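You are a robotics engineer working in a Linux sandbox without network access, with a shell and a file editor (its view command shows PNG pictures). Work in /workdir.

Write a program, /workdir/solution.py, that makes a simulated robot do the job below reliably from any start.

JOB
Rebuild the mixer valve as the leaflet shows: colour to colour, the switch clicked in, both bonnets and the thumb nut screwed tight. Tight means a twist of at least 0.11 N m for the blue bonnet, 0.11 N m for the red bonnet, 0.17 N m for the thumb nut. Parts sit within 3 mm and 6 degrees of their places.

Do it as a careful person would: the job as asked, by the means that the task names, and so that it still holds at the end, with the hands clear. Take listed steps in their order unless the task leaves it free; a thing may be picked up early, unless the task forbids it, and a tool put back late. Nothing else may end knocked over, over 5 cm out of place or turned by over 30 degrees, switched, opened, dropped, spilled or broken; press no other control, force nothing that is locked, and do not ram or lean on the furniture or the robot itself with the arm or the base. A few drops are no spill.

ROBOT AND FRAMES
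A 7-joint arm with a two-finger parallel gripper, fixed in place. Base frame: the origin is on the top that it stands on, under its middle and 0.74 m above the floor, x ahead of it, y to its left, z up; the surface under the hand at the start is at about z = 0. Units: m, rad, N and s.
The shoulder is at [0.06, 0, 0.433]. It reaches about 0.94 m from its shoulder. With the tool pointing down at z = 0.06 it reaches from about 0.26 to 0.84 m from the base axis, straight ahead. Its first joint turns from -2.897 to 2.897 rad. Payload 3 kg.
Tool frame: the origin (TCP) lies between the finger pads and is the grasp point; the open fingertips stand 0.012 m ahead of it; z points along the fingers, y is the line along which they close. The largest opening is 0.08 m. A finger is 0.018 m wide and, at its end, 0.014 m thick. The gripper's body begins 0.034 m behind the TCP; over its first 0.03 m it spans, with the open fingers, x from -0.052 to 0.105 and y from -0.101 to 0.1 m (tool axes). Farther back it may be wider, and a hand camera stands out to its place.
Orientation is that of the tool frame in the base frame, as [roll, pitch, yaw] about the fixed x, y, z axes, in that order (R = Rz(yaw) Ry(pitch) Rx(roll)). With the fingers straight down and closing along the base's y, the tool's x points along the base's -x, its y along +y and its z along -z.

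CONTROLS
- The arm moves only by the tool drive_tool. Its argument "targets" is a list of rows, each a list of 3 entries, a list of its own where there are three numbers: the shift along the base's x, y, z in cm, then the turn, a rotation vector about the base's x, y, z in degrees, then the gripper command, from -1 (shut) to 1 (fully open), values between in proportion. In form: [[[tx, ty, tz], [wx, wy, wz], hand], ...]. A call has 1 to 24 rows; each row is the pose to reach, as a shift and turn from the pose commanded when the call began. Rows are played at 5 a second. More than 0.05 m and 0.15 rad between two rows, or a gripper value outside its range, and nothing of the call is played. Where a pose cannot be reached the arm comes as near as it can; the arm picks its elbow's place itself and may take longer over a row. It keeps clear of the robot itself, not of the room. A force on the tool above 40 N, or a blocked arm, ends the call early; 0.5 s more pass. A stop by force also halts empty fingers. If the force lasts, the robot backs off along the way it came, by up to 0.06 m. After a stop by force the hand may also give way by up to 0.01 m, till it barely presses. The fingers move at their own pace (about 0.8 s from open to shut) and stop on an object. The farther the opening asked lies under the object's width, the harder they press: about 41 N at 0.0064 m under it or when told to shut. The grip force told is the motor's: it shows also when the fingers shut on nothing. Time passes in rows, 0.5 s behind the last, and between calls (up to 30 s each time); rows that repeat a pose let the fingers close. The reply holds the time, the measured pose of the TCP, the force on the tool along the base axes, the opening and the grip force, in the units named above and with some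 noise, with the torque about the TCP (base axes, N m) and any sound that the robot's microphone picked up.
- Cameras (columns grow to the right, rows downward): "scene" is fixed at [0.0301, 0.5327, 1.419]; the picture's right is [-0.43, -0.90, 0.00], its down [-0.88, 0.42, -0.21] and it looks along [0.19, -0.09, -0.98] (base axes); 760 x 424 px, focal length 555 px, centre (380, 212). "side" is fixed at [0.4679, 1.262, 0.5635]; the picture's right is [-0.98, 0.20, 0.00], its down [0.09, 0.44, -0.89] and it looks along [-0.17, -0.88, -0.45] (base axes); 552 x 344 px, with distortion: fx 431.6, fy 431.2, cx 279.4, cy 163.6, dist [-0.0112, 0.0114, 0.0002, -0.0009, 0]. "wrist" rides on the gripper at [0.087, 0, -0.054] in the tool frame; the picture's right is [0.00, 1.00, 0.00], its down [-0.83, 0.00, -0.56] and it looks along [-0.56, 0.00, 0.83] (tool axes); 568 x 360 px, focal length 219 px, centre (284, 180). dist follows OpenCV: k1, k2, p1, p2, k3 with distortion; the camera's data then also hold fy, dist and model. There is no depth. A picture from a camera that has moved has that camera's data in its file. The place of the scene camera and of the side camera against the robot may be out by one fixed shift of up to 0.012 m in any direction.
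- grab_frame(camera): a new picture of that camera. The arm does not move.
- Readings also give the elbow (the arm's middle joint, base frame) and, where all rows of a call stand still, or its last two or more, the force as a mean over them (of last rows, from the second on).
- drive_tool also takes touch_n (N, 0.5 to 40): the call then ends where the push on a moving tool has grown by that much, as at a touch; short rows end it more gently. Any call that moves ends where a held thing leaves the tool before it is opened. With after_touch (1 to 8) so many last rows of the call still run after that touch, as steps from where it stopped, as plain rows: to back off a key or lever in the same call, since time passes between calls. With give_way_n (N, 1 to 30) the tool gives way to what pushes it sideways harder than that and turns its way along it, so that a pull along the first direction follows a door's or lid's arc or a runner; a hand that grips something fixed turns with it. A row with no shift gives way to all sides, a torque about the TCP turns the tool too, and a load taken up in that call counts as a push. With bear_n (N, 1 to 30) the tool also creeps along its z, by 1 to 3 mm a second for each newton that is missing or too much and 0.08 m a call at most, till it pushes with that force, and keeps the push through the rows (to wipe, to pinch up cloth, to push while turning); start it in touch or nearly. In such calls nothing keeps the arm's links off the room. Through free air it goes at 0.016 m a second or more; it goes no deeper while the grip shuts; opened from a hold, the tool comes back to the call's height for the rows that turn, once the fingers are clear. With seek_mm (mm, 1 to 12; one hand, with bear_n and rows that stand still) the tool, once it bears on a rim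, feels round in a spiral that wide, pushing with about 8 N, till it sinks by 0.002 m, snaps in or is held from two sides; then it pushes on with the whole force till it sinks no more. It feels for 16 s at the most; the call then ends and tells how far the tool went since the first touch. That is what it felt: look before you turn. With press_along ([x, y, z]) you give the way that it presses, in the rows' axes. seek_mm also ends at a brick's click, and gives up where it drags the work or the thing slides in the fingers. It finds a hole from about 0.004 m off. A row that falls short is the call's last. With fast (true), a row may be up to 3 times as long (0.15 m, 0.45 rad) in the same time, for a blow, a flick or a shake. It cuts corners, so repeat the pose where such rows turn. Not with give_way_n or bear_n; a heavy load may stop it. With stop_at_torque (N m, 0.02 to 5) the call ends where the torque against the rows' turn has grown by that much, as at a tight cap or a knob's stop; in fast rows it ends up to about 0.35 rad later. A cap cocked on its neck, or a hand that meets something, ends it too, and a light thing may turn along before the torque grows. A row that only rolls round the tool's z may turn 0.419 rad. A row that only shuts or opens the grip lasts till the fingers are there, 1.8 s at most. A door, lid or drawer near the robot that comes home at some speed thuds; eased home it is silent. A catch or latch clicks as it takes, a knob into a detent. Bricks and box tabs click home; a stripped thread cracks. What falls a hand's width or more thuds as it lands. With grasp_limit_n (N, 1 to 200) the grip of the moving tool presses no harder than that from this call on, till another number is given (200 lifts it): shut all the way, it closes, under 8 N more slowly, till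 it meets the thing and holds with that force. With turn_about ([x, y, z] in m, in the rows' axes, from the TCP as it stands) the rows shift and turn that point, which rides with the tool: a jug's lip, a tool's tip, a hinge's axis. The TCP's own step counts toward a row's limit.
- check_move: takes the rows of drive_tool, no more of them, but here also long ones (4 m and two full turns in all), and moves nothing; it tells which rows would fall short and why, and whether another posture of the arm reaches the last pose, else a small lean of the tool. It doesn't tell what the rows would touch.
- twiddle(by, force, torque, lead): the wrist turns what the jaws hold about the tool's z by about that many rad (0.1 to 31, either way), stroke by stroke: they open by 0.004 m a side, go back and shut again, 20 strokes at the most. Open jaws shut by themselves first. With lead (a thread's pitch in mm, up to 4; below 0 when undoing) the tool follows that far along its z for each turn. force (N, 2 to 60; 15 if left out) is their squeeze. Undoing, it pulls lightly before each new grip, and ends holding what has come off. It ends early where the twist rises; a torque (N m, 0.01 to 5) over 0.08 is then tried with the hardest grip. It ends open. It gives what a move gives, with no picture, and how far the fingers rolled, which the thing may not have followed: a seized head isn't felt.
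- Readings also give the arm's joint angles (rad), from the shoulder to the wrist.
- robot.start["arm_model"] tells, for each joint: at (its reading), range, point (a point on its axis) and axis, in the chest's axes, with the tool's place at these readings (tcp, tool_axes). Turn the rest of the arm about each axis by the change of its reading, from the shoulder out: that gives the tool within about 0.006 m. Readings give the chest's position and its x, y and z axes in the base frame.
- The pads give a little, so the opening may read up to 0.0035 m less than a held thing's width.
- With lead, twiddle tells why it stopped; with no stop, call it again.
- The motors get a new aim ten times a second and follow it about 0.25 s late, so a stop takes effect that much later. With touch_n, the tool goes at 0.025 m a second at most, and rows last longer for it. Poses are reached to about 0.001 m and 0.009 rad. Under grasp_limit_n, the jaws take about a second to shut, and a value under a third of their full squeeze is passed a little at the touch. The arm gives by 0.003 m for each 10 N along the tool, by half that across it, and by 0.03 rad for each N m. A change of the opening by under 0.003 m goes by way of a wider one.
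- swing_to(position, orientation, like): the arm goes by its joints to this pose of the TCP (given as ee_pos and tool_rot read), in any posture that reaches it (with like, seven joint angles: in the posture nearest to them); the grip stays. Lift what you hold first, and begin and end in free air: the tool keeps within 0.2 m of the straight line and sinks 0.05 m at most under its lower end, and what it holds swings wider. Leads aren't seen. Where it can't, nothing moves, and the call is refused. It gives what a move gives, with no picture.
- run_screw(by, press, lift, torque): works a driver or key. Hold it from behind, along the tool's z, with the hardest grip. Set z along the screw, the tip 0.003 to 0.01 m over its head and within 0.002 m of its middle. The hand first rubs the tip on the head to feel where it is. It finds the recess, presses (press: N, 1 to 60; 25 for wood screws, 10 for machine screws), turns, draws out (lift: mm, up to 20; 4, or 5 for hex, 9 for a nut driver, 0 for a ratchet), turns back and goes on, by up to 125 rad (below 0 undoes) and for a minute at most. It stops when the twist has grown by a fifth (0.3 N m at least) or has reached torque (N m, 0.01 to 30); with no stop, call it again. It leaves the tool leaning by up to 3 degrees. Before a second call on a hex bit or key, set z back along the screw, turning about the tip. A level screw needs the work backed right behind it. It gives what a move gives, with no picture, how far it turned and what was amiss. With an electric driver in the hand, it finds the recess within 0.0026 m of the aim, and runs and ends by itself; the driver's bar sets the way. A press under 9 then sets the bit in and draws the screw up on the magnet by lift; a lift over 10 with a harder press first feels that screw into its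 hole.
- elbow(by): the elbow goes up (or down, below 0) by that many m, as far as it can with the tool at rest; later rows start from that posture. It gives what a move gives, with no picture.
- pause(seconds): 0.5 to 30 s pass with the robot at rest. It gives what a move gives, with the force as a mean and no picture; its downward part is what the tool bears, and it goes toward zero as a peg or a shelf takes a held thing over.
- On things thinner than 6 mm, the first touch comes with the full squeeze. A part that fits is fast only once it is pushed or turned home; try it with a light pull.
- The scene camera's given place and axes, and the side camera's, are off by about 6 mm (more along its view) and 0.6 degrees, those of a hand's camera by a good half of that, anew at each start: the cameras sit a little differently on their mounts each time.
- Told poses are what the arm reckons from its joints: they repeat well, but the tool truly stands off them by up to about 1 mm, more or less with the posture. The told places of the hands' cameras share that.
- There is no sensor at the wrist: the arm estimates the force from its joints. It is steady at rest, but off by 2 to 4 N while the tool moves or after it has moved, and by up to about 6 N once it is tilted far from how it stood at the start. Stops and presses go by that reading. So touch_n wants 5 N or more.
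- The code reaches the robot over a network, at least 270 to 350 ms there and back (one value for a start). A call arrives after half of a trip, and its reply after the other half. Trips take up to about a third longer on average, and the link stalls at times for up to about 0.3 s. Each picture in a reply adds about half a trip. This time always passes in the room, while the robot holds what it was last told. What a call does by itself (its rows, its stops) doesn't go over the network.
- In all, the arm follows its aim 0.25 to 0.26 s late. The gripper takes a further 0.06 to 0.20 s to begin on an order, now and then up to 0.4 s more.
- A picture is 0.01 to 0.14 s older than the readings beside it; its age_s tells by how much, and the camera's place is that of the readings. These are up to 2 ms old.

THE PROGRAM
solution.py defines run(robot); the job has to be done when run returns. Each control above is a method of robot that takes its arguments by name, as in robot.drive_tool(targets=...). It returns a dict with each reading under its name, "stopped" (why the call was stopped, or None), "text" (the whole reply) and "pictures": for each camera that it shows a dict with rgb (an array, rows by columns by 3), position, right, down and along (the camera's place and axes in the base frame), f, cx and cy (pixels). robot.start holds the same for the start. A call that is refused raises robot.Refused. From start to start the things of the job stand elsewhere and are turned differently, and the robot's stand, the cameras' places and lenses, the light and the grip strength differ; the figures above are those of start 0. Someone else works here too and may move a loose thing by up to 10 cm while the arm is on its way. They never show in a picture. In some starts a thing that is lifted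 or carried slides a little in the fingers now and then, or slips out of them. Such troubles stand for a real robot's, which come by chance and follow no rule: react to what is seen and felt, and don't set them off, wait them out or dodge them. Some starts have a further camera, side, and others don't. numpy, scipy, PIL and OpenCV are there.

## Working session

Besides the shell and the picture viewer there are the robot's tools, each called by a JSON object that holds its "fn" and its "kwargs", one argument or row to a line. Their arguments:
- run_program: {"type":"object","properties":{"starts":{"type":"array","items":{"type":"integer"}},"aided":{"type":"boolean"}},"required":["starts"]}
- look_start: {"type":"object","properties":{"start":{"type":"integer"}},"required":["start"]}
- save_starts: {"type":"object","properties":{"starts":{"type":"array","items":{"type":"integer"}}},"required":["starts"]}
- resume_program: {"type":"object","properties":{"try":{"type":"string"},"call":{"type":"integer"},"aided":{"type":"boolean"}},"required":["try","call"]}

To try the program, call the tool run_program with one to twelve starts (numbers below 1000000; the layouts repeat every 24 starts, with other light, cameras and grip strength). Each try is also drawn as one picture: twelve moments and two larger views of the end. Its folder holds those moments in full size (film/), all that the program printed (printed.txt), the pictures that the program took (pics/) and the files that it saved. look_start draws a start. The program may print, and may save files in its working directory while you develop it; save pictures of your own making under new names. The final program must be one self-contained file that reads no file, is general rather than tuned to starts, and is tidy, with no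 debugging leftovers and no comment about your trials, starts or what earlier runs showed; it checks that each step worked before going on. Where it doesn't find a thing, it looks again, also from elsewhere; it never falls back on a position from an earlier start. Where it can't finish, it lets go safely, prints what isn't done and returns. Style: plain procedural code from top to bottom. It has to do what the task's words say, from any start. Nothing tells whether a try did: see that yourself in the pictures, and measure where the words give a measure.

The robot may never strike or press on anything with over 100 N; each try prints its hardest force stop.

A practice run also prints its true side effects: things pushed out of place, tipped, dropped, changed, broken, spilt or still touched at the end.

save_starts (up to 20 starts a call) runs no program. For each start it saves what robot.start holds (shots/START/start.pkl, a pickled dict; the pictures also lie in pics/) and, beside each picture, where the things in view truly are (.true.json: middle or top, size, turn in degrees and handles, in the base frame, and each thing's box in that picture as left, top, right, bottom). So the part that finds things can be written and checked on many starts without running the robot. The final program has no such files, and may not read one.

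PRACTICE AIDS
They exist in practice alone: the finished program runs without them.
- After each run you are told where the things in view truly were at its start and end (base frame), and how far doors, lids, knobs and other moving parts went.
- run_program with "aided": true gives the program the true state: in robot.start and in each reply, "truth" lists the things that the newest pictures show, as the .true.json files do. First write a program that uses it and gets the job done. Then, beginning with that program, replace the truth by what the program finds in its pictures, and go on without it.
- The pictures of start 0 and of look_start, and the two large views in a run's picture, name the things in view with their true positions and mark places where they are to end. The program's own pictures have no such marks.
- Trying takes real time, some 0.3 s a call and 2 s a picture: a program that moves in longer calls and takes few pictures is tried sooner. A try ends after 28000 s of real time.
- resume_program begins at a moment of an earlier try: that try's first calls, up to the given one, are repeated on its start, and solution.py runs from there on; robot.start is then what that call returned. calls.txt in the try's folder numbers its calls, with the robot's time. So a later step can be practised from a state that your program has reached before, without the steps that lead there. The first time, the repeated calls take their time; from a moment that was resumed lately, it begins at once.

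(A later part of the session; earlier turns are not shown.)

View /workdir/runs/026_start48/film.png

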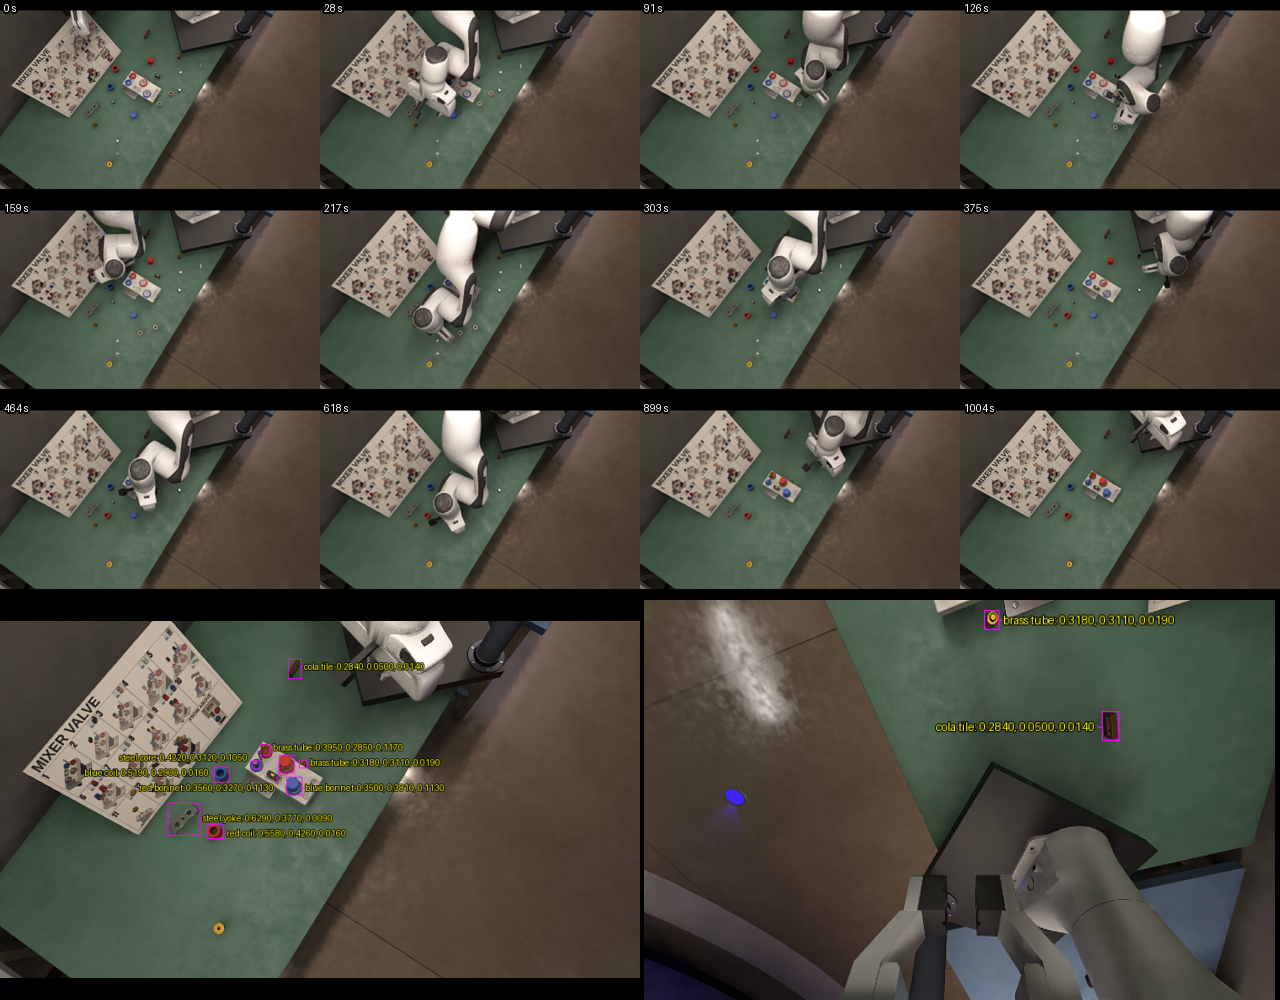

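```bash
cd /workdir && wc -l src/*.py dev/*.py && cat src/1_head.py src/2_arm.py
```

```text
  302 src/1_head.py
  281 src/2_arm.py
  163 src/3_see.py
  146 src/4_room.py
  282 src/5_survey.py
  129 src/6_grasp.py
  201 src/7_take.py
  156 src/8_fit.py
   59 src/9_run.py
   28 dev/a1.py
   15 dev/a2.py
   14 dev/a3.py
   16 dev/b1.py
   28 dev/c1.py
   25 dev/e1.py
   12 dev/final.py
    3 dev/peek.py
   11 dev/survey.py
 1871 total
"""Rebuild the mixer valve as its leaflet shows.

The hand camera finds the valve body, the leaflet and the loose parts by fitting their
known shapes to the edges in its pictures. Each part is then fetched, measured in the
fingers, fitted by touch and looked at again. Lengths are in mm, poses are 4 x 4 matrices.
"""
import itertools
import re
from types import SimpleNamespace

import cv2
import numpy as np
from scipy.optimize import least_squares
from scipy.spatial.distance import cdist
from scipy.spatial.transform import Rotation

W = SimpleNamespace()  # what is known about the robot and the bench
UP = np.array([0.0, 0.0, 1.0])


def dev(*what):  # DEV
    with open("dev.txt", "a") as f:  # DEV
        print("[%d %.0f]" % (getattr(W.robot, "n", 0), W.reply.get("time_s", 0)), *what, file=f)  # DEV


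class Trouble(Exception):
    """A step did not work."""


class DeadEnd(Exception):
    """Trying again would not help."""


class NoWay(Trouble):
    """The arm can't get there; nothing has moved."""


# ---------------------------------------------------------------- poses

def pose(x=0.0, y=0.0, z=0.0, yaw=0.0):
    c, s = np.cos(yaw), np.sin(yaw)
    return np.array([[c, -s, 0, x], [s, c, 0, y], [0, 0, 1, z], [0, 0, 0, 1.0]])


def motion(six):
    """The pose for a shift (first three numbers) and a rotation vector (last three)."""
    T = pose(*six[:3])
    T[:3, :3] = cv2.Rodrigues(np.array(six[3:], float))[0]
    return T


def inverse(T):
    return np.linalg.inv(T)


def carry(T, points):
    return np.asarray(points) @ T[:3, :3].T + T[:3, 3]


def shifted(T, shift):
    return pose(*shift) @ T


def yaw_of(T):
    return np.arctan2(T[1, 0], T[0, 0])


def turn_between(A, B):
    return Rotation.from_matrix(B[:3, :3] @ A[:3, :3].T).as_rotvec()


def apart(A, B):
    return np.linalg.norm(A[:3, 3] - B[:3, 3])


def unit(v):
    return v / np.linalg.norm(v, axis=-1, keepdims=True)


def hand_pose(point, yaw, lean=0.0):
    """Fingers down, the camera toward yaw; a lean above 0 lifts the camera's side."""
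    return pose(*point, yaw) @ np.diag([1.0, -1, -1, 1]) @ motion([0, 0, 0, 0, lean, 0])


# ---------------------------------------------------------------- shapes

def rod(radius, z0, z1, bore=0.0, x=0.0, y=0.0):
    return ("rod", x, y, z0, z1, radius, bore)


def box(x0, x1, y0, y1, z0, z1):
    return ("box", np.array([x0, y0, z0], float), np.array([x1, y1, z1], float))


def socket(x, y, half_x, half_y, height, wall=3.0):
    x0, x1, y0, y1 = x - half_x, x + half_x, y - half_y, y + half_y
    return [box(x0 - wall, x0, y0 - wall, y1 + wall, 0, height), box(x1, x1 + wall, y0 - wall, y1 + wall, 0, height),
            box(x0, x1, y0 - wall, y0, 0, height), box(x0, x1, y1, y1 + wall, 0, height)]


# The valve's frame lies on its top face at the foot of the stud, x toward the red side.
DECK = 90.0
RING = {"red": (19.5, 0.0), "blue": (-19.5, 0.0)}
NECK = {"red": (17.0, -58.0), "blue": (-17.0, -100.1)}
SWITCH_SOCKET = (-22.0, -48.0)
TILE_SOCKET = (0.0, -133.1)
VALVE_MARKS = ([rod(14.9, 0, 7.5, 6.65, *at) for at in RING.values()]
               + [rod(13.1, 0, 10.55, 10.0, *at) for at in NECK.values()]
               + [rod(19.3, -0.1, 0.05, 0, *at) for at in NECK.values()]
               + socket(*SWITCH_SOCKET, 6.45, 14.5, 6.5) + socket(*TILE_SOCKET, 22.5, 5.5, 7.7))
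VALVE_BLOCK, VALVE_STUD = [box(-38, 38, -144, 22, -30, 0)], [rod(3, 0, 54)]
VALVE = VALVE_MARKS + VALVE_BLOCK + VALVE_STUD + [
    box(-30, 30, -30, 10, -DECK, -30), box(-60, 60, -48, 28, -DECK, 6 - DECK), rod(17, 25 - DECK, -30, 0, 0, -110)]

# The leaflet's frame lies in the middle of its lower edge, z up the sheet, y into it.
LEAFLET_HALF, LEAFLET_HEIGHT, LEAFLET_LEAN = 215.0, 300.0, np.radians(30)
LEAFLET = [box(-LEAFLET_HALF, LEAFLET_HALF, 0, 3, 0, LEAFLET_HEIGHT)]

PLATE = [box(-187, 157, -122, 222, 68, 100), rod(135, 0, 68)]
COLUMN = [rod(78, 100, 430, 0, 60, 0), box(-95, 60, -95, 95, 100, 240), rod(35, 100, 1500, 0, -140, 172)]

SHAPES = {
    "switch": [box(-14, 14, -6, 6, 0, 22), box(-4, 4, -3.5, 3.5, 22, 23)],
    "sleeve": [rod(9.5, 0, 30, 6.7)],
    "piston": [rod(6, 0, 18)],
    "spring": [rod(5.8, 0, 18, 4.2)],
    "bonnet": [rod(16.3, 0, 8), rod(13.5, 8, 40)],
    "core": [rod(6, 0, 30)],
    "tube": [rod(8.4, 0, 32), rod(4.2, 32, 38)],
    "coil": [rod(15, 0, 32, 9)],
    "yoke": [box(-39, 39, -13, 13, 12, 17), box(-39, -36, -13, 13, 0, 12), box(36, 39, -13, 13, 0, 12),
             rod(5.2, 16.9, 17.05, 0, -19.5), rod(5.2, 16.9, 17.05, 0, 19.5), rod(3.4, 16.9, 17.05)],
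    "nut": [rod(12.5, 4, 14, 3), rod(8, 0, 4)],
    "tile": [box(-22, 22, -5, 5, 0, 28)],
}

# For each part: how many there are, its look (red, blue, brightness, hollow top; see tint_of), the slack of
# those numbers, and how clearly its outline shows.
LOOKS = {
    "switch": (1, (0.29, -0.12, -0.58, 0), (0.06, 0.1, 0.3, 1), 0.6),
    "sleeve": (2, (0.40, 0.02, -0.13, 1.65), (0.05, 0.04, 0.2, 0.4), 0.62),
    "piston": (2, (0.26, 0.09, 0.52, -0.13), (0.04, 0.04, 0.16, 0.08), 0.52),
    "spring": (2, (0.23, 0.11, 0.06, 0.33), (0.04, 0.04, 0.22, 0.2), 0.3),
    "red bonnet": (1, (1.24, 0.03, -0.34, -0.03), (0.2, 0.07, 0.25, 0.1), 0.68),
    "blue bonnet": (1, (-0.14, 0.63, -0.2, -0.03), (0.12, 0.12, 0.25, 0.1), 0.62),
    "core": (2, (0.14, 0.08, 0.02, -0.2), (0.06, 0.05, 0.3, 0.2), 0.5),
    "tube": (2, (0.42, -0.84, -0.44, -0.14), (0.08, 0.18, 0.3, 0.3), 0.6),
    "red coil": (1, (1.15, -0.02, -0.64, 1.55), (0.22, 0.07, 0.25, 0.4), 0.72),
    "blue coil": (1, (-0.11, 0.61, -0.54, 1.55), (0.12, 0.13, 0.25, 0.4), 0.68),
    "yoke": (1, (0.26, 0.13, 0.18, 0), (0.04, 0.04, 0.4, 1), 0.58),
    "nut": (1, (0.48, -0.79, -0.19, 0.8), (0.08, 0.2, 0.45, 0.45), 0.66),
    "tile": (1, (0.53, -0.08, -0.5, 0), (0.1, 0.08, 0.2, 1), 0.6),
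}
# For each kind of part: the TCP's height over its foot when it is held for fitting, and its width there.
HOLDS = {"switch": (23.5, 12), "sleeve": (28, 19), "piston": (21, 12), "spring": (22, 12), "bonnet": (38, 27),
         "core": (33, 12), "tube": (32, 17), "coil": (30, 30), "yoke": (16, 26), "nut": (15.5, 25), "tile": (25, 10)}
# Where the outline doesn't tell which end is up: a pale patch of the part and a dark one.
MARKS = {"switch": ([box(-2.5, 2.5, -2, 2, 23, 23)], [box(-12, -7, -4, 4, 22, 22), box(7, 12, -4, 4, 22, 22)]),
         "core": ([rod(6, 26.5, 28)], [rod(6, 0.5, 2)]),
         "tile": ([box(-16, 16, y, y, 15, 22) for y in (-5, 5)], [box(-16, 16, y, y, 6, 12) for y in (-5, 5)])}
EITHER_END_UP = ("sleeve", "piston", "spring", "red coil", "blue coil")
SLIGHT = ("piston", "spring", "core")  # small and grey, so the most easily mistaken
SURE = 22.0


def kind_of(name):
    return name.split()[-1]


def shape_of(name):
    return SHAPES[kind_of(name)]


def is_round(shape):
    return shape[0][0] == "rod"


def height_of(shape):
    return skin(shape, 1e4)[:, 2].max()


def stands(T):
    return T[2, 2] > 0.9


def lies(T):
    return abs(T[2, 2]) < 0.5


def turned_round(shape, T):
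    """The pose of a lying shape with its ends changed over."""
    middle = carry(T, [0, 0, height_of(shape) / 2]) * [1, 1, 0]
    return pose(*middle, np.pi) @ shifted(T, -middle)


def resting(shape, T):
    """The pose, turned like T, in which a shape rests on the bench over the origin."""
    hull = carry(T, skin(shape, 3))
    return shifted(T, -np.r_[(hull.min(0) + hull.max(0))[:2] / 2, hull[:, 2].min()])


def rests_of(shape):
    """The ways in which a shape may rest: upright, upside down, and on each kind of side."""
    rests = [np.eye(4), resting(shape, motion([0, 0, 0, 0, np.pi, 0]))]
    for axis in np.eye(3)[int(is_round(shape)):2]:
        lying = [resting(shape, motion([0, 0, 0, *axis * (np.pi / 2 + tilt)])) for tilt in (0, 0.085)]
        rests.append(min(lying, key=lambda T: carry(T, skin(shape, 3))[:, 2].mean()))
    return rests


def finger_shape(opening):
    g = opening / 2
    right = [(9, g, g + 14, -7, 12), (10, g + 4, g + 21, -20, -7), (11, g + 11, g + 27, -34, -20)]
    return ([box(-x, x, y0, y1, z0, z1) for x, y0, y1, z0, z1 in right]
            + [box(-x, x, -y1, -y0, z0, z1) for x, y0, y1, z0, z1 in right])


PALM = [box(-21, 21, -101, 101, -60, -34), box(-27, 27, -102, 102, -105, -60), box(-52, -27, -16, 16, -82, -44),
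        box(72, 104, -15, 15, -80, -49), box(27, 72, -5, 5, -92, -68), box(-36, 36, -88, 100, -138, -105)]


def distance_to(shape, P):
    """How far the points lie outside a shape (below 0: inside); bores count as filled."""
    best = np.full(len(P), np.inf)
    for solid in shape:
        if solid[0] == "box":
            d = np.maximum(solid[1] - P, P - solid[2])
        else:
            _, x, y, z0, z1, radius, _ = solid
            d = np.c_[np.hypot(P[:, 0] - x, P[:, 1] - y) - radius, np.maximum(z0 - P[:, 2], P[:, 2] - z1)]
        best = np.minimum(best, np.linalg.norm(np.maximum(d, 0), axis=1) + np.minimum(d.max(1), 0))
    return best


def skin(shape, step):
    """Points all over the outside of a shape."""
    points = []
    for solid in shape:
        if solid[0] == "box":
            axes = [np.linspace(a, b, int((b - a) / step) + 2) for a, b in zip(solid[1], solid[2])]
            grid = np.stack(np.meshgrid(*axes), -1).reshape(-1, 3)
            points.append(grid[((grid == solid[1]) | (grid == solid[2])).any(1)])
        else:
            _, x, y, z0, z1, radius, _ = solid
            a, z = np.meshgrid(np.linspace(0, 2 * np.pi, int(6.3 * radius / step) + 7)[1:],
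                               np.linspace(z0, z1, int((z1 - z0) / step) + 2))
            points.append(np.c_[x + radius * np.cos(a.ravel()), y + radius * np.sin(a.ravel()), z.ravel()])
    return np.vstack(points)


def hidden_by(shape, P, eye, skip=0.12):
    """Which points have a solid of the shape between them and the eye."""
    D = eye - P
    D[np.abs(D) < 1e-9] = 1e-9
    hidden = np.zeros(len(P), bool)
    for solid in shape:
        if solid[0] == "box":
            a, b = (solid[1] + skip - P) / D, (solid[2] - skip - P) / D
            hidden |= np.maximum(np.minimum(a, b).max(1), 0) < np.minimum(np.maximum(a, b).min(1), 1)
            continue
        _, x, y, z0, z1, radius, bore = solid
        if z1 - z0 < 2 * skip:
            continue
        a, b = (z0 + skip - P[:, 2]) / D[:, 2], (z1 - skip - P[:, 2]) / D[:, 2]
        px, py = P[:, 0] - x, P[:, 1] - y
        dd = D[:, 0] ** 2 + D[:, 1] ** 2
        middle = -(px * D[:, 0] + py * D[:, 1]) / dd
        miss = px ** 2 + py ** 2 - middle ** 2 * dd
        outer = np.sqrt(np.maximum((radius - skip) ** 2 - miss, 0) / dd)
        inner = np.sqrt(np.maximum((bore + skip) ** 2 * (bore > 0) - miss, 0) / dd)
        enter = np.maximum(np.maximum(np.minimum(a, b), middle - outer), 0)
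        leave = np.minimum(np.minimum(np.maximum(a, b), middle + outer), 1)
        hidden |= (enter < leave) & ((enter < middle - inner) | (leave > middle + inner))
    return hidden


def edges_of(shape, eye, step):
    """Points on the rims, corners and flanks of a shape as seen from the eye, with their tangents."""
    points, tangents, lines = [], [], []
    for solid in shape:
        if solid[0] == "box":
            corners = [np.where(k, solid[2], solid[1]) for k in itertools.product((0, 1), repeat=3)]
            lines += [(corners[i], corners[i | k]) for i in range(8) for k in (1, 2, 4) if not i & k]
            continue
        _, x, y, z0, z1, radius, bore = solid
        for r, z in itertools.product((radius, bore), (z0, z1) if z1 - z0 > 0.5 else (z1,)):
            a = np.linspace(0, 2 * np.pi, int(6.3 * r / step), endpoint=False)
            points.append(np.c_[x + r * np.cos(a), y + r * np.sin(a), z + 0 * a])
            tangents.append(np.c_[-np.sin(a), np.cos(a), 0 * a])
        reach = np.hypot(eye[0] - x, eye[1] - y)
        if reach > radius:
            for a in np.arctan2(eye[1] - y, eye[0] - x) + np.arccos(radius / reach) * np.array([-1, 1]):
                foot = np.array([x + radius * np.cos(a), y + radius * np.sin(a), z0])
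                lines.append((foot, foot + UP * (z1 - z0)))
    for a, b in lines:
        count = int(np.linalg.norm(b - a) / step) - 1
        if count > 1:
            points.append(a + (b - a) * (np.arange(count)[:, None] + 1) / (count + 1))
            tangents.append(np.tile(unit(b - a), (count, 1)))
    return np.vstack(points), np.vstack(tangents)


# ---------------------------------------------------------------- the arm's model

def learn_arm(start):
    model, chest = start["arm_model"], np.array(start["chest position"])
    W.joint_zero = np.array(model["at"])
    W.joint_range = np.array(model["range"]) + [0.06, -0.06]
    W.joint_range[3, 0] = 0.52  # the elbow never straightens fully
    W.joint_points = (np.array(model["point"]) + chest) * 1000
    W.joint_axes = unit(np.array(model["axis"]))
    W.tool_zero = pose(*(np.array(model["tcp"]) + chest) * 1000)
    W.tool_zero[:3, :3] = Rotation.from_matrix(np.array(model["tool_axes"]).T).as_matrix()
    W.shoulder = W.joint_points[0]


def forward(Q):
    """Tool poses, joint places and joint axes for rows of joint angles."""
    R, t = np.tile(np.eye(3), (len(Q), 1, 1)), np.zeros((len(Q), 3))
    points, axes = [], []
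    for j, (point, axis) in enumerate(zip(W.joint_points, W.joint_axes)):
        points.append(R @ point + t)
        axes.append(R @ axis)
        K, a = np.cross(np.eye(3), axis), (Q[:, j] - W.joint_zero[j])[:, None, None]
        R = R @ (np.eye(3) + np.sin(a) * K + (1 - np.cos(a)) * (K @ K))
        t = points[-1] - R @ point
    T = np.tile(np.eye(4), (len(Q), 1, 1))
    T[:, :3, :3], T[:, :3, 3] = R, t
    return T @ W.tool_zero, np.stack(points, 1), np.stack(axes, 1)


def bearing(point):
    return np.arctan2(point[..., 1] - W.shoulder[1], point[..., 0] - W.shoulder[0])


def span(point):
    return np.hypot(point[..., 1] - W.shoulder[1], point[..., 0] - W.shoulder[0])


def postures(T, seed=None, swivel=0.0):
    """Joint angles for tool poses, and which of the poses they reach; the elbow is up, or swivelled aside (-1 to 1)."""
    T = np.array(T)
    aside = np.outer(np.broadcast_to(swivel, len(T)), [1.5, 0, -0.8, 0, 0.9, 0, 0])
    if seed is None:
        Q = np.tile([0, 0.5, 0, 2.1, 0, 0.6, 0], (len(T), 1))
        Q[:, 0], Q[:, 1] = bearing(T[:, :3, 3]), 0.5 + 0.8 * np.abs(swivel)
        Q[:, 6] = (Q[:, 0] + np.pi - np.arctan2(T[:, 0, 1], -T[:, 1, 1]) + 3.93) % (2 * np.pi) - 3.93
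        Q += aside
    else:
        Q = np.broadcast_to(seed, (len(T), 7)).copy()
    for step in range(45 if seed is None else 20):
        now, points, axes = forward(Q)
        turn = Rotation.from_matrix(T[:, :3, :3] @ now[:, :3, :3].transpose(0, 2, 1)).as_rotvec()
        error = np.c_[(T - now)[:, :3, 3] / 200, turn]
        J = np.concatenate([np.cross(axes, now[:, None, :3, 3] - points) / 200, axes], 2)
        back = J @ np.linalg.inv(J.transpose(0, 2, 1) @ J + 4e-4 * np.eye(6))
        ease = (aside - Q) * [0, 0, 0.5, 0, 0.05, 0, 0] * (seed is None and step < 35)
        change = ease + np.einsum("nij,nj->ni", back, error - np.einsum("nij,ni->nj", J, ease))
        change *= np.minimum(1, 0.4 / (np.abs(change).max(1, keepdims=True) + 1e-9))
        Q = np.clip(Q + change, *W.joint_range.T)
    return Q, (np.linalg.norm(error, axis=1) < 0.004) & (np.abs(Q[:, 2]) < 1.0)


def hand_points(opening):
    points = [skin(finger_shape(opening), 7), skin(PALM, 11)]
    if W.held is not None:
        points.append(carry(W.grip, skin(W.held.shape, 7)))
    return np.vstack(points)


def room_round(cloud, things, radii=0.0, enough=30.0):
    """For each row of points, or of balls with those radii, its least distance from the things."""
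    flat = cloud.reshape(-1, 3).astype(np.float32)
    radii = np.broadcast_to(radii, cloud.shape[:2]).ravel()
    low, room = flat[:, 2] - radii, np.full(len(flat), enough)
    for thing in things:
        lo, hi = bounds(thing)
        near = np.flatnonzero(low < hi[2] + enough)
        for k in (0, 1):
            near = near[np.abs(flat[near, k] - (lo[k] + hi[k]) / 2) - radii[near] < (hi[k] - lo[k]) / 2 + enough]
        if len(near):
            gap = distance_to(thing.shape, carry(inverse(thing.pose), flat[near])) - radii[near] - thing.berth
            room[near] = np.minimum(room[near], gap)
    return room.reshape(cloud.shape[:2]).min(1)


def clouds(T, points):
    return points @ T[:, :3, :3].transpose(0, 2, 1) + T[:, None, :3, 3]


def clearance(T, Q, points, things, enough=30.0):
    """For each pose, the least room between the hand or wrist and the bench, the stand or the things."""
    T = np.array(T)
    _, joints, axes = forward(Q)
    wrist, elbow, across = joints[:, 5], joints[:, 3], axes[:, 5]
    balls = [(T[:, :3, 3] - T[:, :3, 2] * back, 46) for back in (145, 180, 220)]
    balls += [(wrist + across * side, 62) for side in (-35, 30, 90)]
    balls += [(wrist + (elbow - wrist) * k + across * side, 62) for k, side in ((0.2, 80), (0.2, 0), (0.4, 55), (0.4, 0), (0.7, 0))]
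    cloud = np.concatenate([clouds(T, points), np.stack([centre for centre, _ in balls], 1)], 1)
    radii = np.r_[np.zeros(len(points)), [radius for _, radius in balls]]
    return np.minimum((cloud[..., 2] - radii).min(1) + 4, room_round(cloud, W.stand + things, radii, enough))


def bounds(thing):
    corners = carry(thing.pose, thing.hull)
    return corners.min(0), corners.max(0)


def middle_of(thing):
    return carry(thing.pose, thing.hull.mean(0))


def make_thing(name, shape, T, berth=0.0, **more):
    """Something in the room; the hand gives it a further berth of so many mm."""
    return SimpleNamespace(name=name, shape=shape, pose=T, berth=berth, hull=skin(shape, 1e4 if berth else 6), **more)


def all_things(but=None):
    return [t for t in W.fixtures + W.fitted + W.loose if t is not but and t is not W.held]


# ---------------------------------------------------------------- moving

CARRY = 50.0  # a carried part's foot stays this far over the bench, above any other part


def read_pose(reply):
    T = pose(*np.array(reply["ee_pos"]) * 1000)
    T[:3, :3] = Rotation.from_euler("xyz", reply["tool_rot"]).as_matrix()
    return T


def note(reply):
    """Take over the readings of a reply; tells why the call was stopped, if it was."""
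    W.tool = W.aim = shifted(read_pose(reply), W.bias)
    W.joints = np.array(reply["joint angles"])
    W.width = reply["grip_width"] * 1000
    W.force = np.array(reply["contact_force"])
    W.reply = reply
    if "heard" in reply["text"] or reply["stopped"]:  # DEV
        dev("    !", reply.get("heard"), (reply["stopped"] or "")[:60])  # DEV
    for sound in re.findall("snap|pop", str(reply.get("heard"))):
        W.clicked = sound == "snap"
    if W.held is not None and (W.width < 1.5 or "left the tool" in reply["text"]):
        part, W.held = W.held, None
        part.pose = W.tool @ W.grip
        W.lost.append(part)
        dev("  slip at", carry(inverse(W.valve.pose), part.pose[:3, 3]), "after %.1f s" % (reply["time_s"] - W.taken_at))
        raise Trouble(f"the {part.name} slipped out of the fingers")
    return reply["stopped"]


def line(start, goal, step):
    """Poses on the straight way to a goal, at most step mm apart."""
    shift, turn = (goal - start)[:3, 3], turn_between(start, goal)
    count = int(max(np.linalg.norm(shift) / step, np.linalg.norm(turn) / 0.125)) + 1
    path = np.array([motion(np.r_[0, 0, 0, turn * k / count]) @ start for k in range(1, count + 1)])
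    path[:, :3, 3] = np.linspace(start[:3, 3], goal[:3, 3], count + 1)[1:]
    return list(path)


def follow(path, **more):
    """Drive the tool through poses, one a row; tells why it stopped short, if it did."""
    for poses in (path[k:k + 24] for k in range(0, len(path), 24)):
        rows = [[list((T - W.aim)[:3, 3] / 10), list(np.degrees(turn_between(W.aim, T))), W.opening / 40 - 1] for T in poses]
        if stopped := note(W.robot.drive_tool(targets=rows, **more)):
            return stopped
        if "bear_n" not in more:
            W.aim = poses[-1]
    return None


def move(goal, step=15.0, rest=0, **more):
    return follow(line(W.aim, goal, step) + [goal] * rest, **more)


def set_fingers(opening):
    W.opening = float(np.clip(opening, 0, 80))
    return move(W.aim)


def swing_is_clear(a, b, points, things, margin):
    count = int(np.abs((b - a) * [1, 1, 0.5, 0.8, 0.4, 0.4, 0.2]).sum() * 30) + 4
    Q = a + (b - a) * np.linspace(0, 1, count)[:, None]
    T = forward(Q)[0]
    path = T[:, :3, 3]
    off_line = np.linalg.norm(path - np.linspace(path[0], path[-1], count), axis=1)
    if off_line.max() > 150 or path[:, 2].min() < min(path[0, 2], path[-1, 2]) - 35:
        return False
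    room = clearance(T, Q, points, things)
    from_ends = np.abs(Q - a).max(1), np.abs(Q - b).max(1)
    needed = np.minimum(room[0] + 25 * from_ends[0], room[-1] + 25 * from_ends[1]) - 2
    return bool((room >= np.minimum(needed, margin)).all())


def plan_swings(goal):
    """Joint angles to pass on the way to a posture, with room all along."""
    points, things = hand_points(max(W.opening, W.width)), all_things()
    if swing_is_clear(W.joints, goal, points, things, 18):
        return [goal]
    seeds, raised = [], []
    for share, height in itertools.product((0, 0.25, 0.5, 0.75, 1), (150, 200, 260, 350)):
        seeds.append(W.joints + (goal - W.joints) * share)
        T = forward(seeds[-1][None])[0][0]
        out = np.clip(span(T[:3, 3]), 150 + height * 0.5, 820 - height * 0.3)
        T[:2, 3] = W.shoulder[:2] + unit(T[:2, 3] - W.shoulder[:2]) * out
        T[2, 3] = max(T[2, 3], height)
        raised.append(T)
    Q, reached = postures(raised, np.array(seeds))
    vias = list(Q[reached & (clearance(raised, Q, points, things) > 18)])
    nodes = [W.joints] + vias + [goal]
    routes = [(0, *middle, len(nodes) - 1) for n in (1, 2) for middle in itertools.permutations(range(1, len(nodes) - 1), n)]
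    routes.sort(key=lambda route: sum(1 + np.linalg.norm(nodes[i] - nodes[j]) for i, j in itertools.pairwise(route)))
    clear = {}
    for route in routes:
        for leg in sorted(itertools.pairwise(route), key=lambda leg: clear.get(leg, True)):
            if leg not in clear:
                clear[leg] = swing_is_clear(nodes[leg[0]], nodes[leg[1]], points, things, 18)
            if not clear[leg]:
                break
        else:
            return [nodes[i] for i in route[1:]]
    raise NoWay("no clear way for the arm")


def travel(goal, joints):
    """Swing the arm round everything to a pose in free air."""
    legs = plan_swings(joints)
    for q in legs:
        T = goal if q is legs[-1] else forward(q[None])[0][0]
        try:
            stopped = note(W.robot.swing_to(position=list((T[:3, 3] - W.bias) / 1000), like=list(q),
                                            orientation=list(Rotation.from_matrix(T[:3, :3]).as_euler("xyz"))))
        except W.robot.Refused as refusal:
            raise NoWay(f"the arm can't swing there: {refusal}")
        if stopped:
            raise Trouble(f"the arm stopped on its way: {stopped}")


def low_way(start, joints, goal, goal_joints):
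    """Poses that take the held part from start to goal no higher than it must go to clear everything, or None."""
    count = int(max(apart(start, goal) / 20, np.abs(goal_joints - joints).max() / 0.11)) + 2
    Q = np.linspace(joints, goal_joints, count)
    T = forward(Q)[0]
    T[:, :3, 3] += np.linspace((start - T[0])[:3, 3], (goal - T[-1])[:3, 3], count)
    points, things = hand_points(W.width), all_things()
    ends = clearance([start, goal], Q[[0, -1]], points, things)
    needed = np.minimum(14, np.minimum(ends[0] + 3 * np.arange(count), ends[1] + 3 * np.arange(count)[::-1]) - 1)
    T[1:-1, 2, 3] += CARRY - clouds(T[1:-1] @ W.grip, W.held.hull)[..., 2].min(1)
    for _ in range(30):
        z = T[:, 2, 3]
        T[:, 2, 3] = np.minimum(np.maximum.accumulate(z), np.maximum.accumulate(z[::-1])[::-1])
        Q, reached = postures(T, Q)
        blocked = clearance(T, Q, points, things) < needed
        if not blocked.any():
            break
        T[blocked, 2, 3] += 10
    z = np.pad(T[:, 2, 3], 1, "edge")
    T[:, 2, 3] = np.max([z[:-2], z[1:-1], z[2:]], 0)
    Q, reached = postures(T, Q)
    if reached.all() and (clearance(T, Q, points, things) >= needed - 2).all():
        return [start, *T, goal]
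    return None


def carry_to(goal, joints):
    """Lift the held part and take it to a pose in free air, low and gently so that a fall would be a small one."""
    start = shifted(W.aim, W.way_out)
    corners = low_way(start, postures([start], W.joints)[0][0], goal, joints)
    dev("  carry", corners and np.array(corners)[:, 2, 3].round())
    path = line(W.aim, start, 15)
    for T in corners or []:
        if apart(path[-1], T) > 6 or np.linalg.norm(turn_between(path[-1], T)) > 0.04 or T is goal:
            path += line(path[-1], T, 26)
    W.way_out = np.zeros(3)
    if stopped := follow(path):
        raise Trouble(f"the arm stopped on its way: {stopped}")
    dev("  carried", (W.tool - goal)[:3, 3], W.joints - joints)
    if corners is None or apart(W.tool, goal) > 4:
        travel(goal, joints)
```

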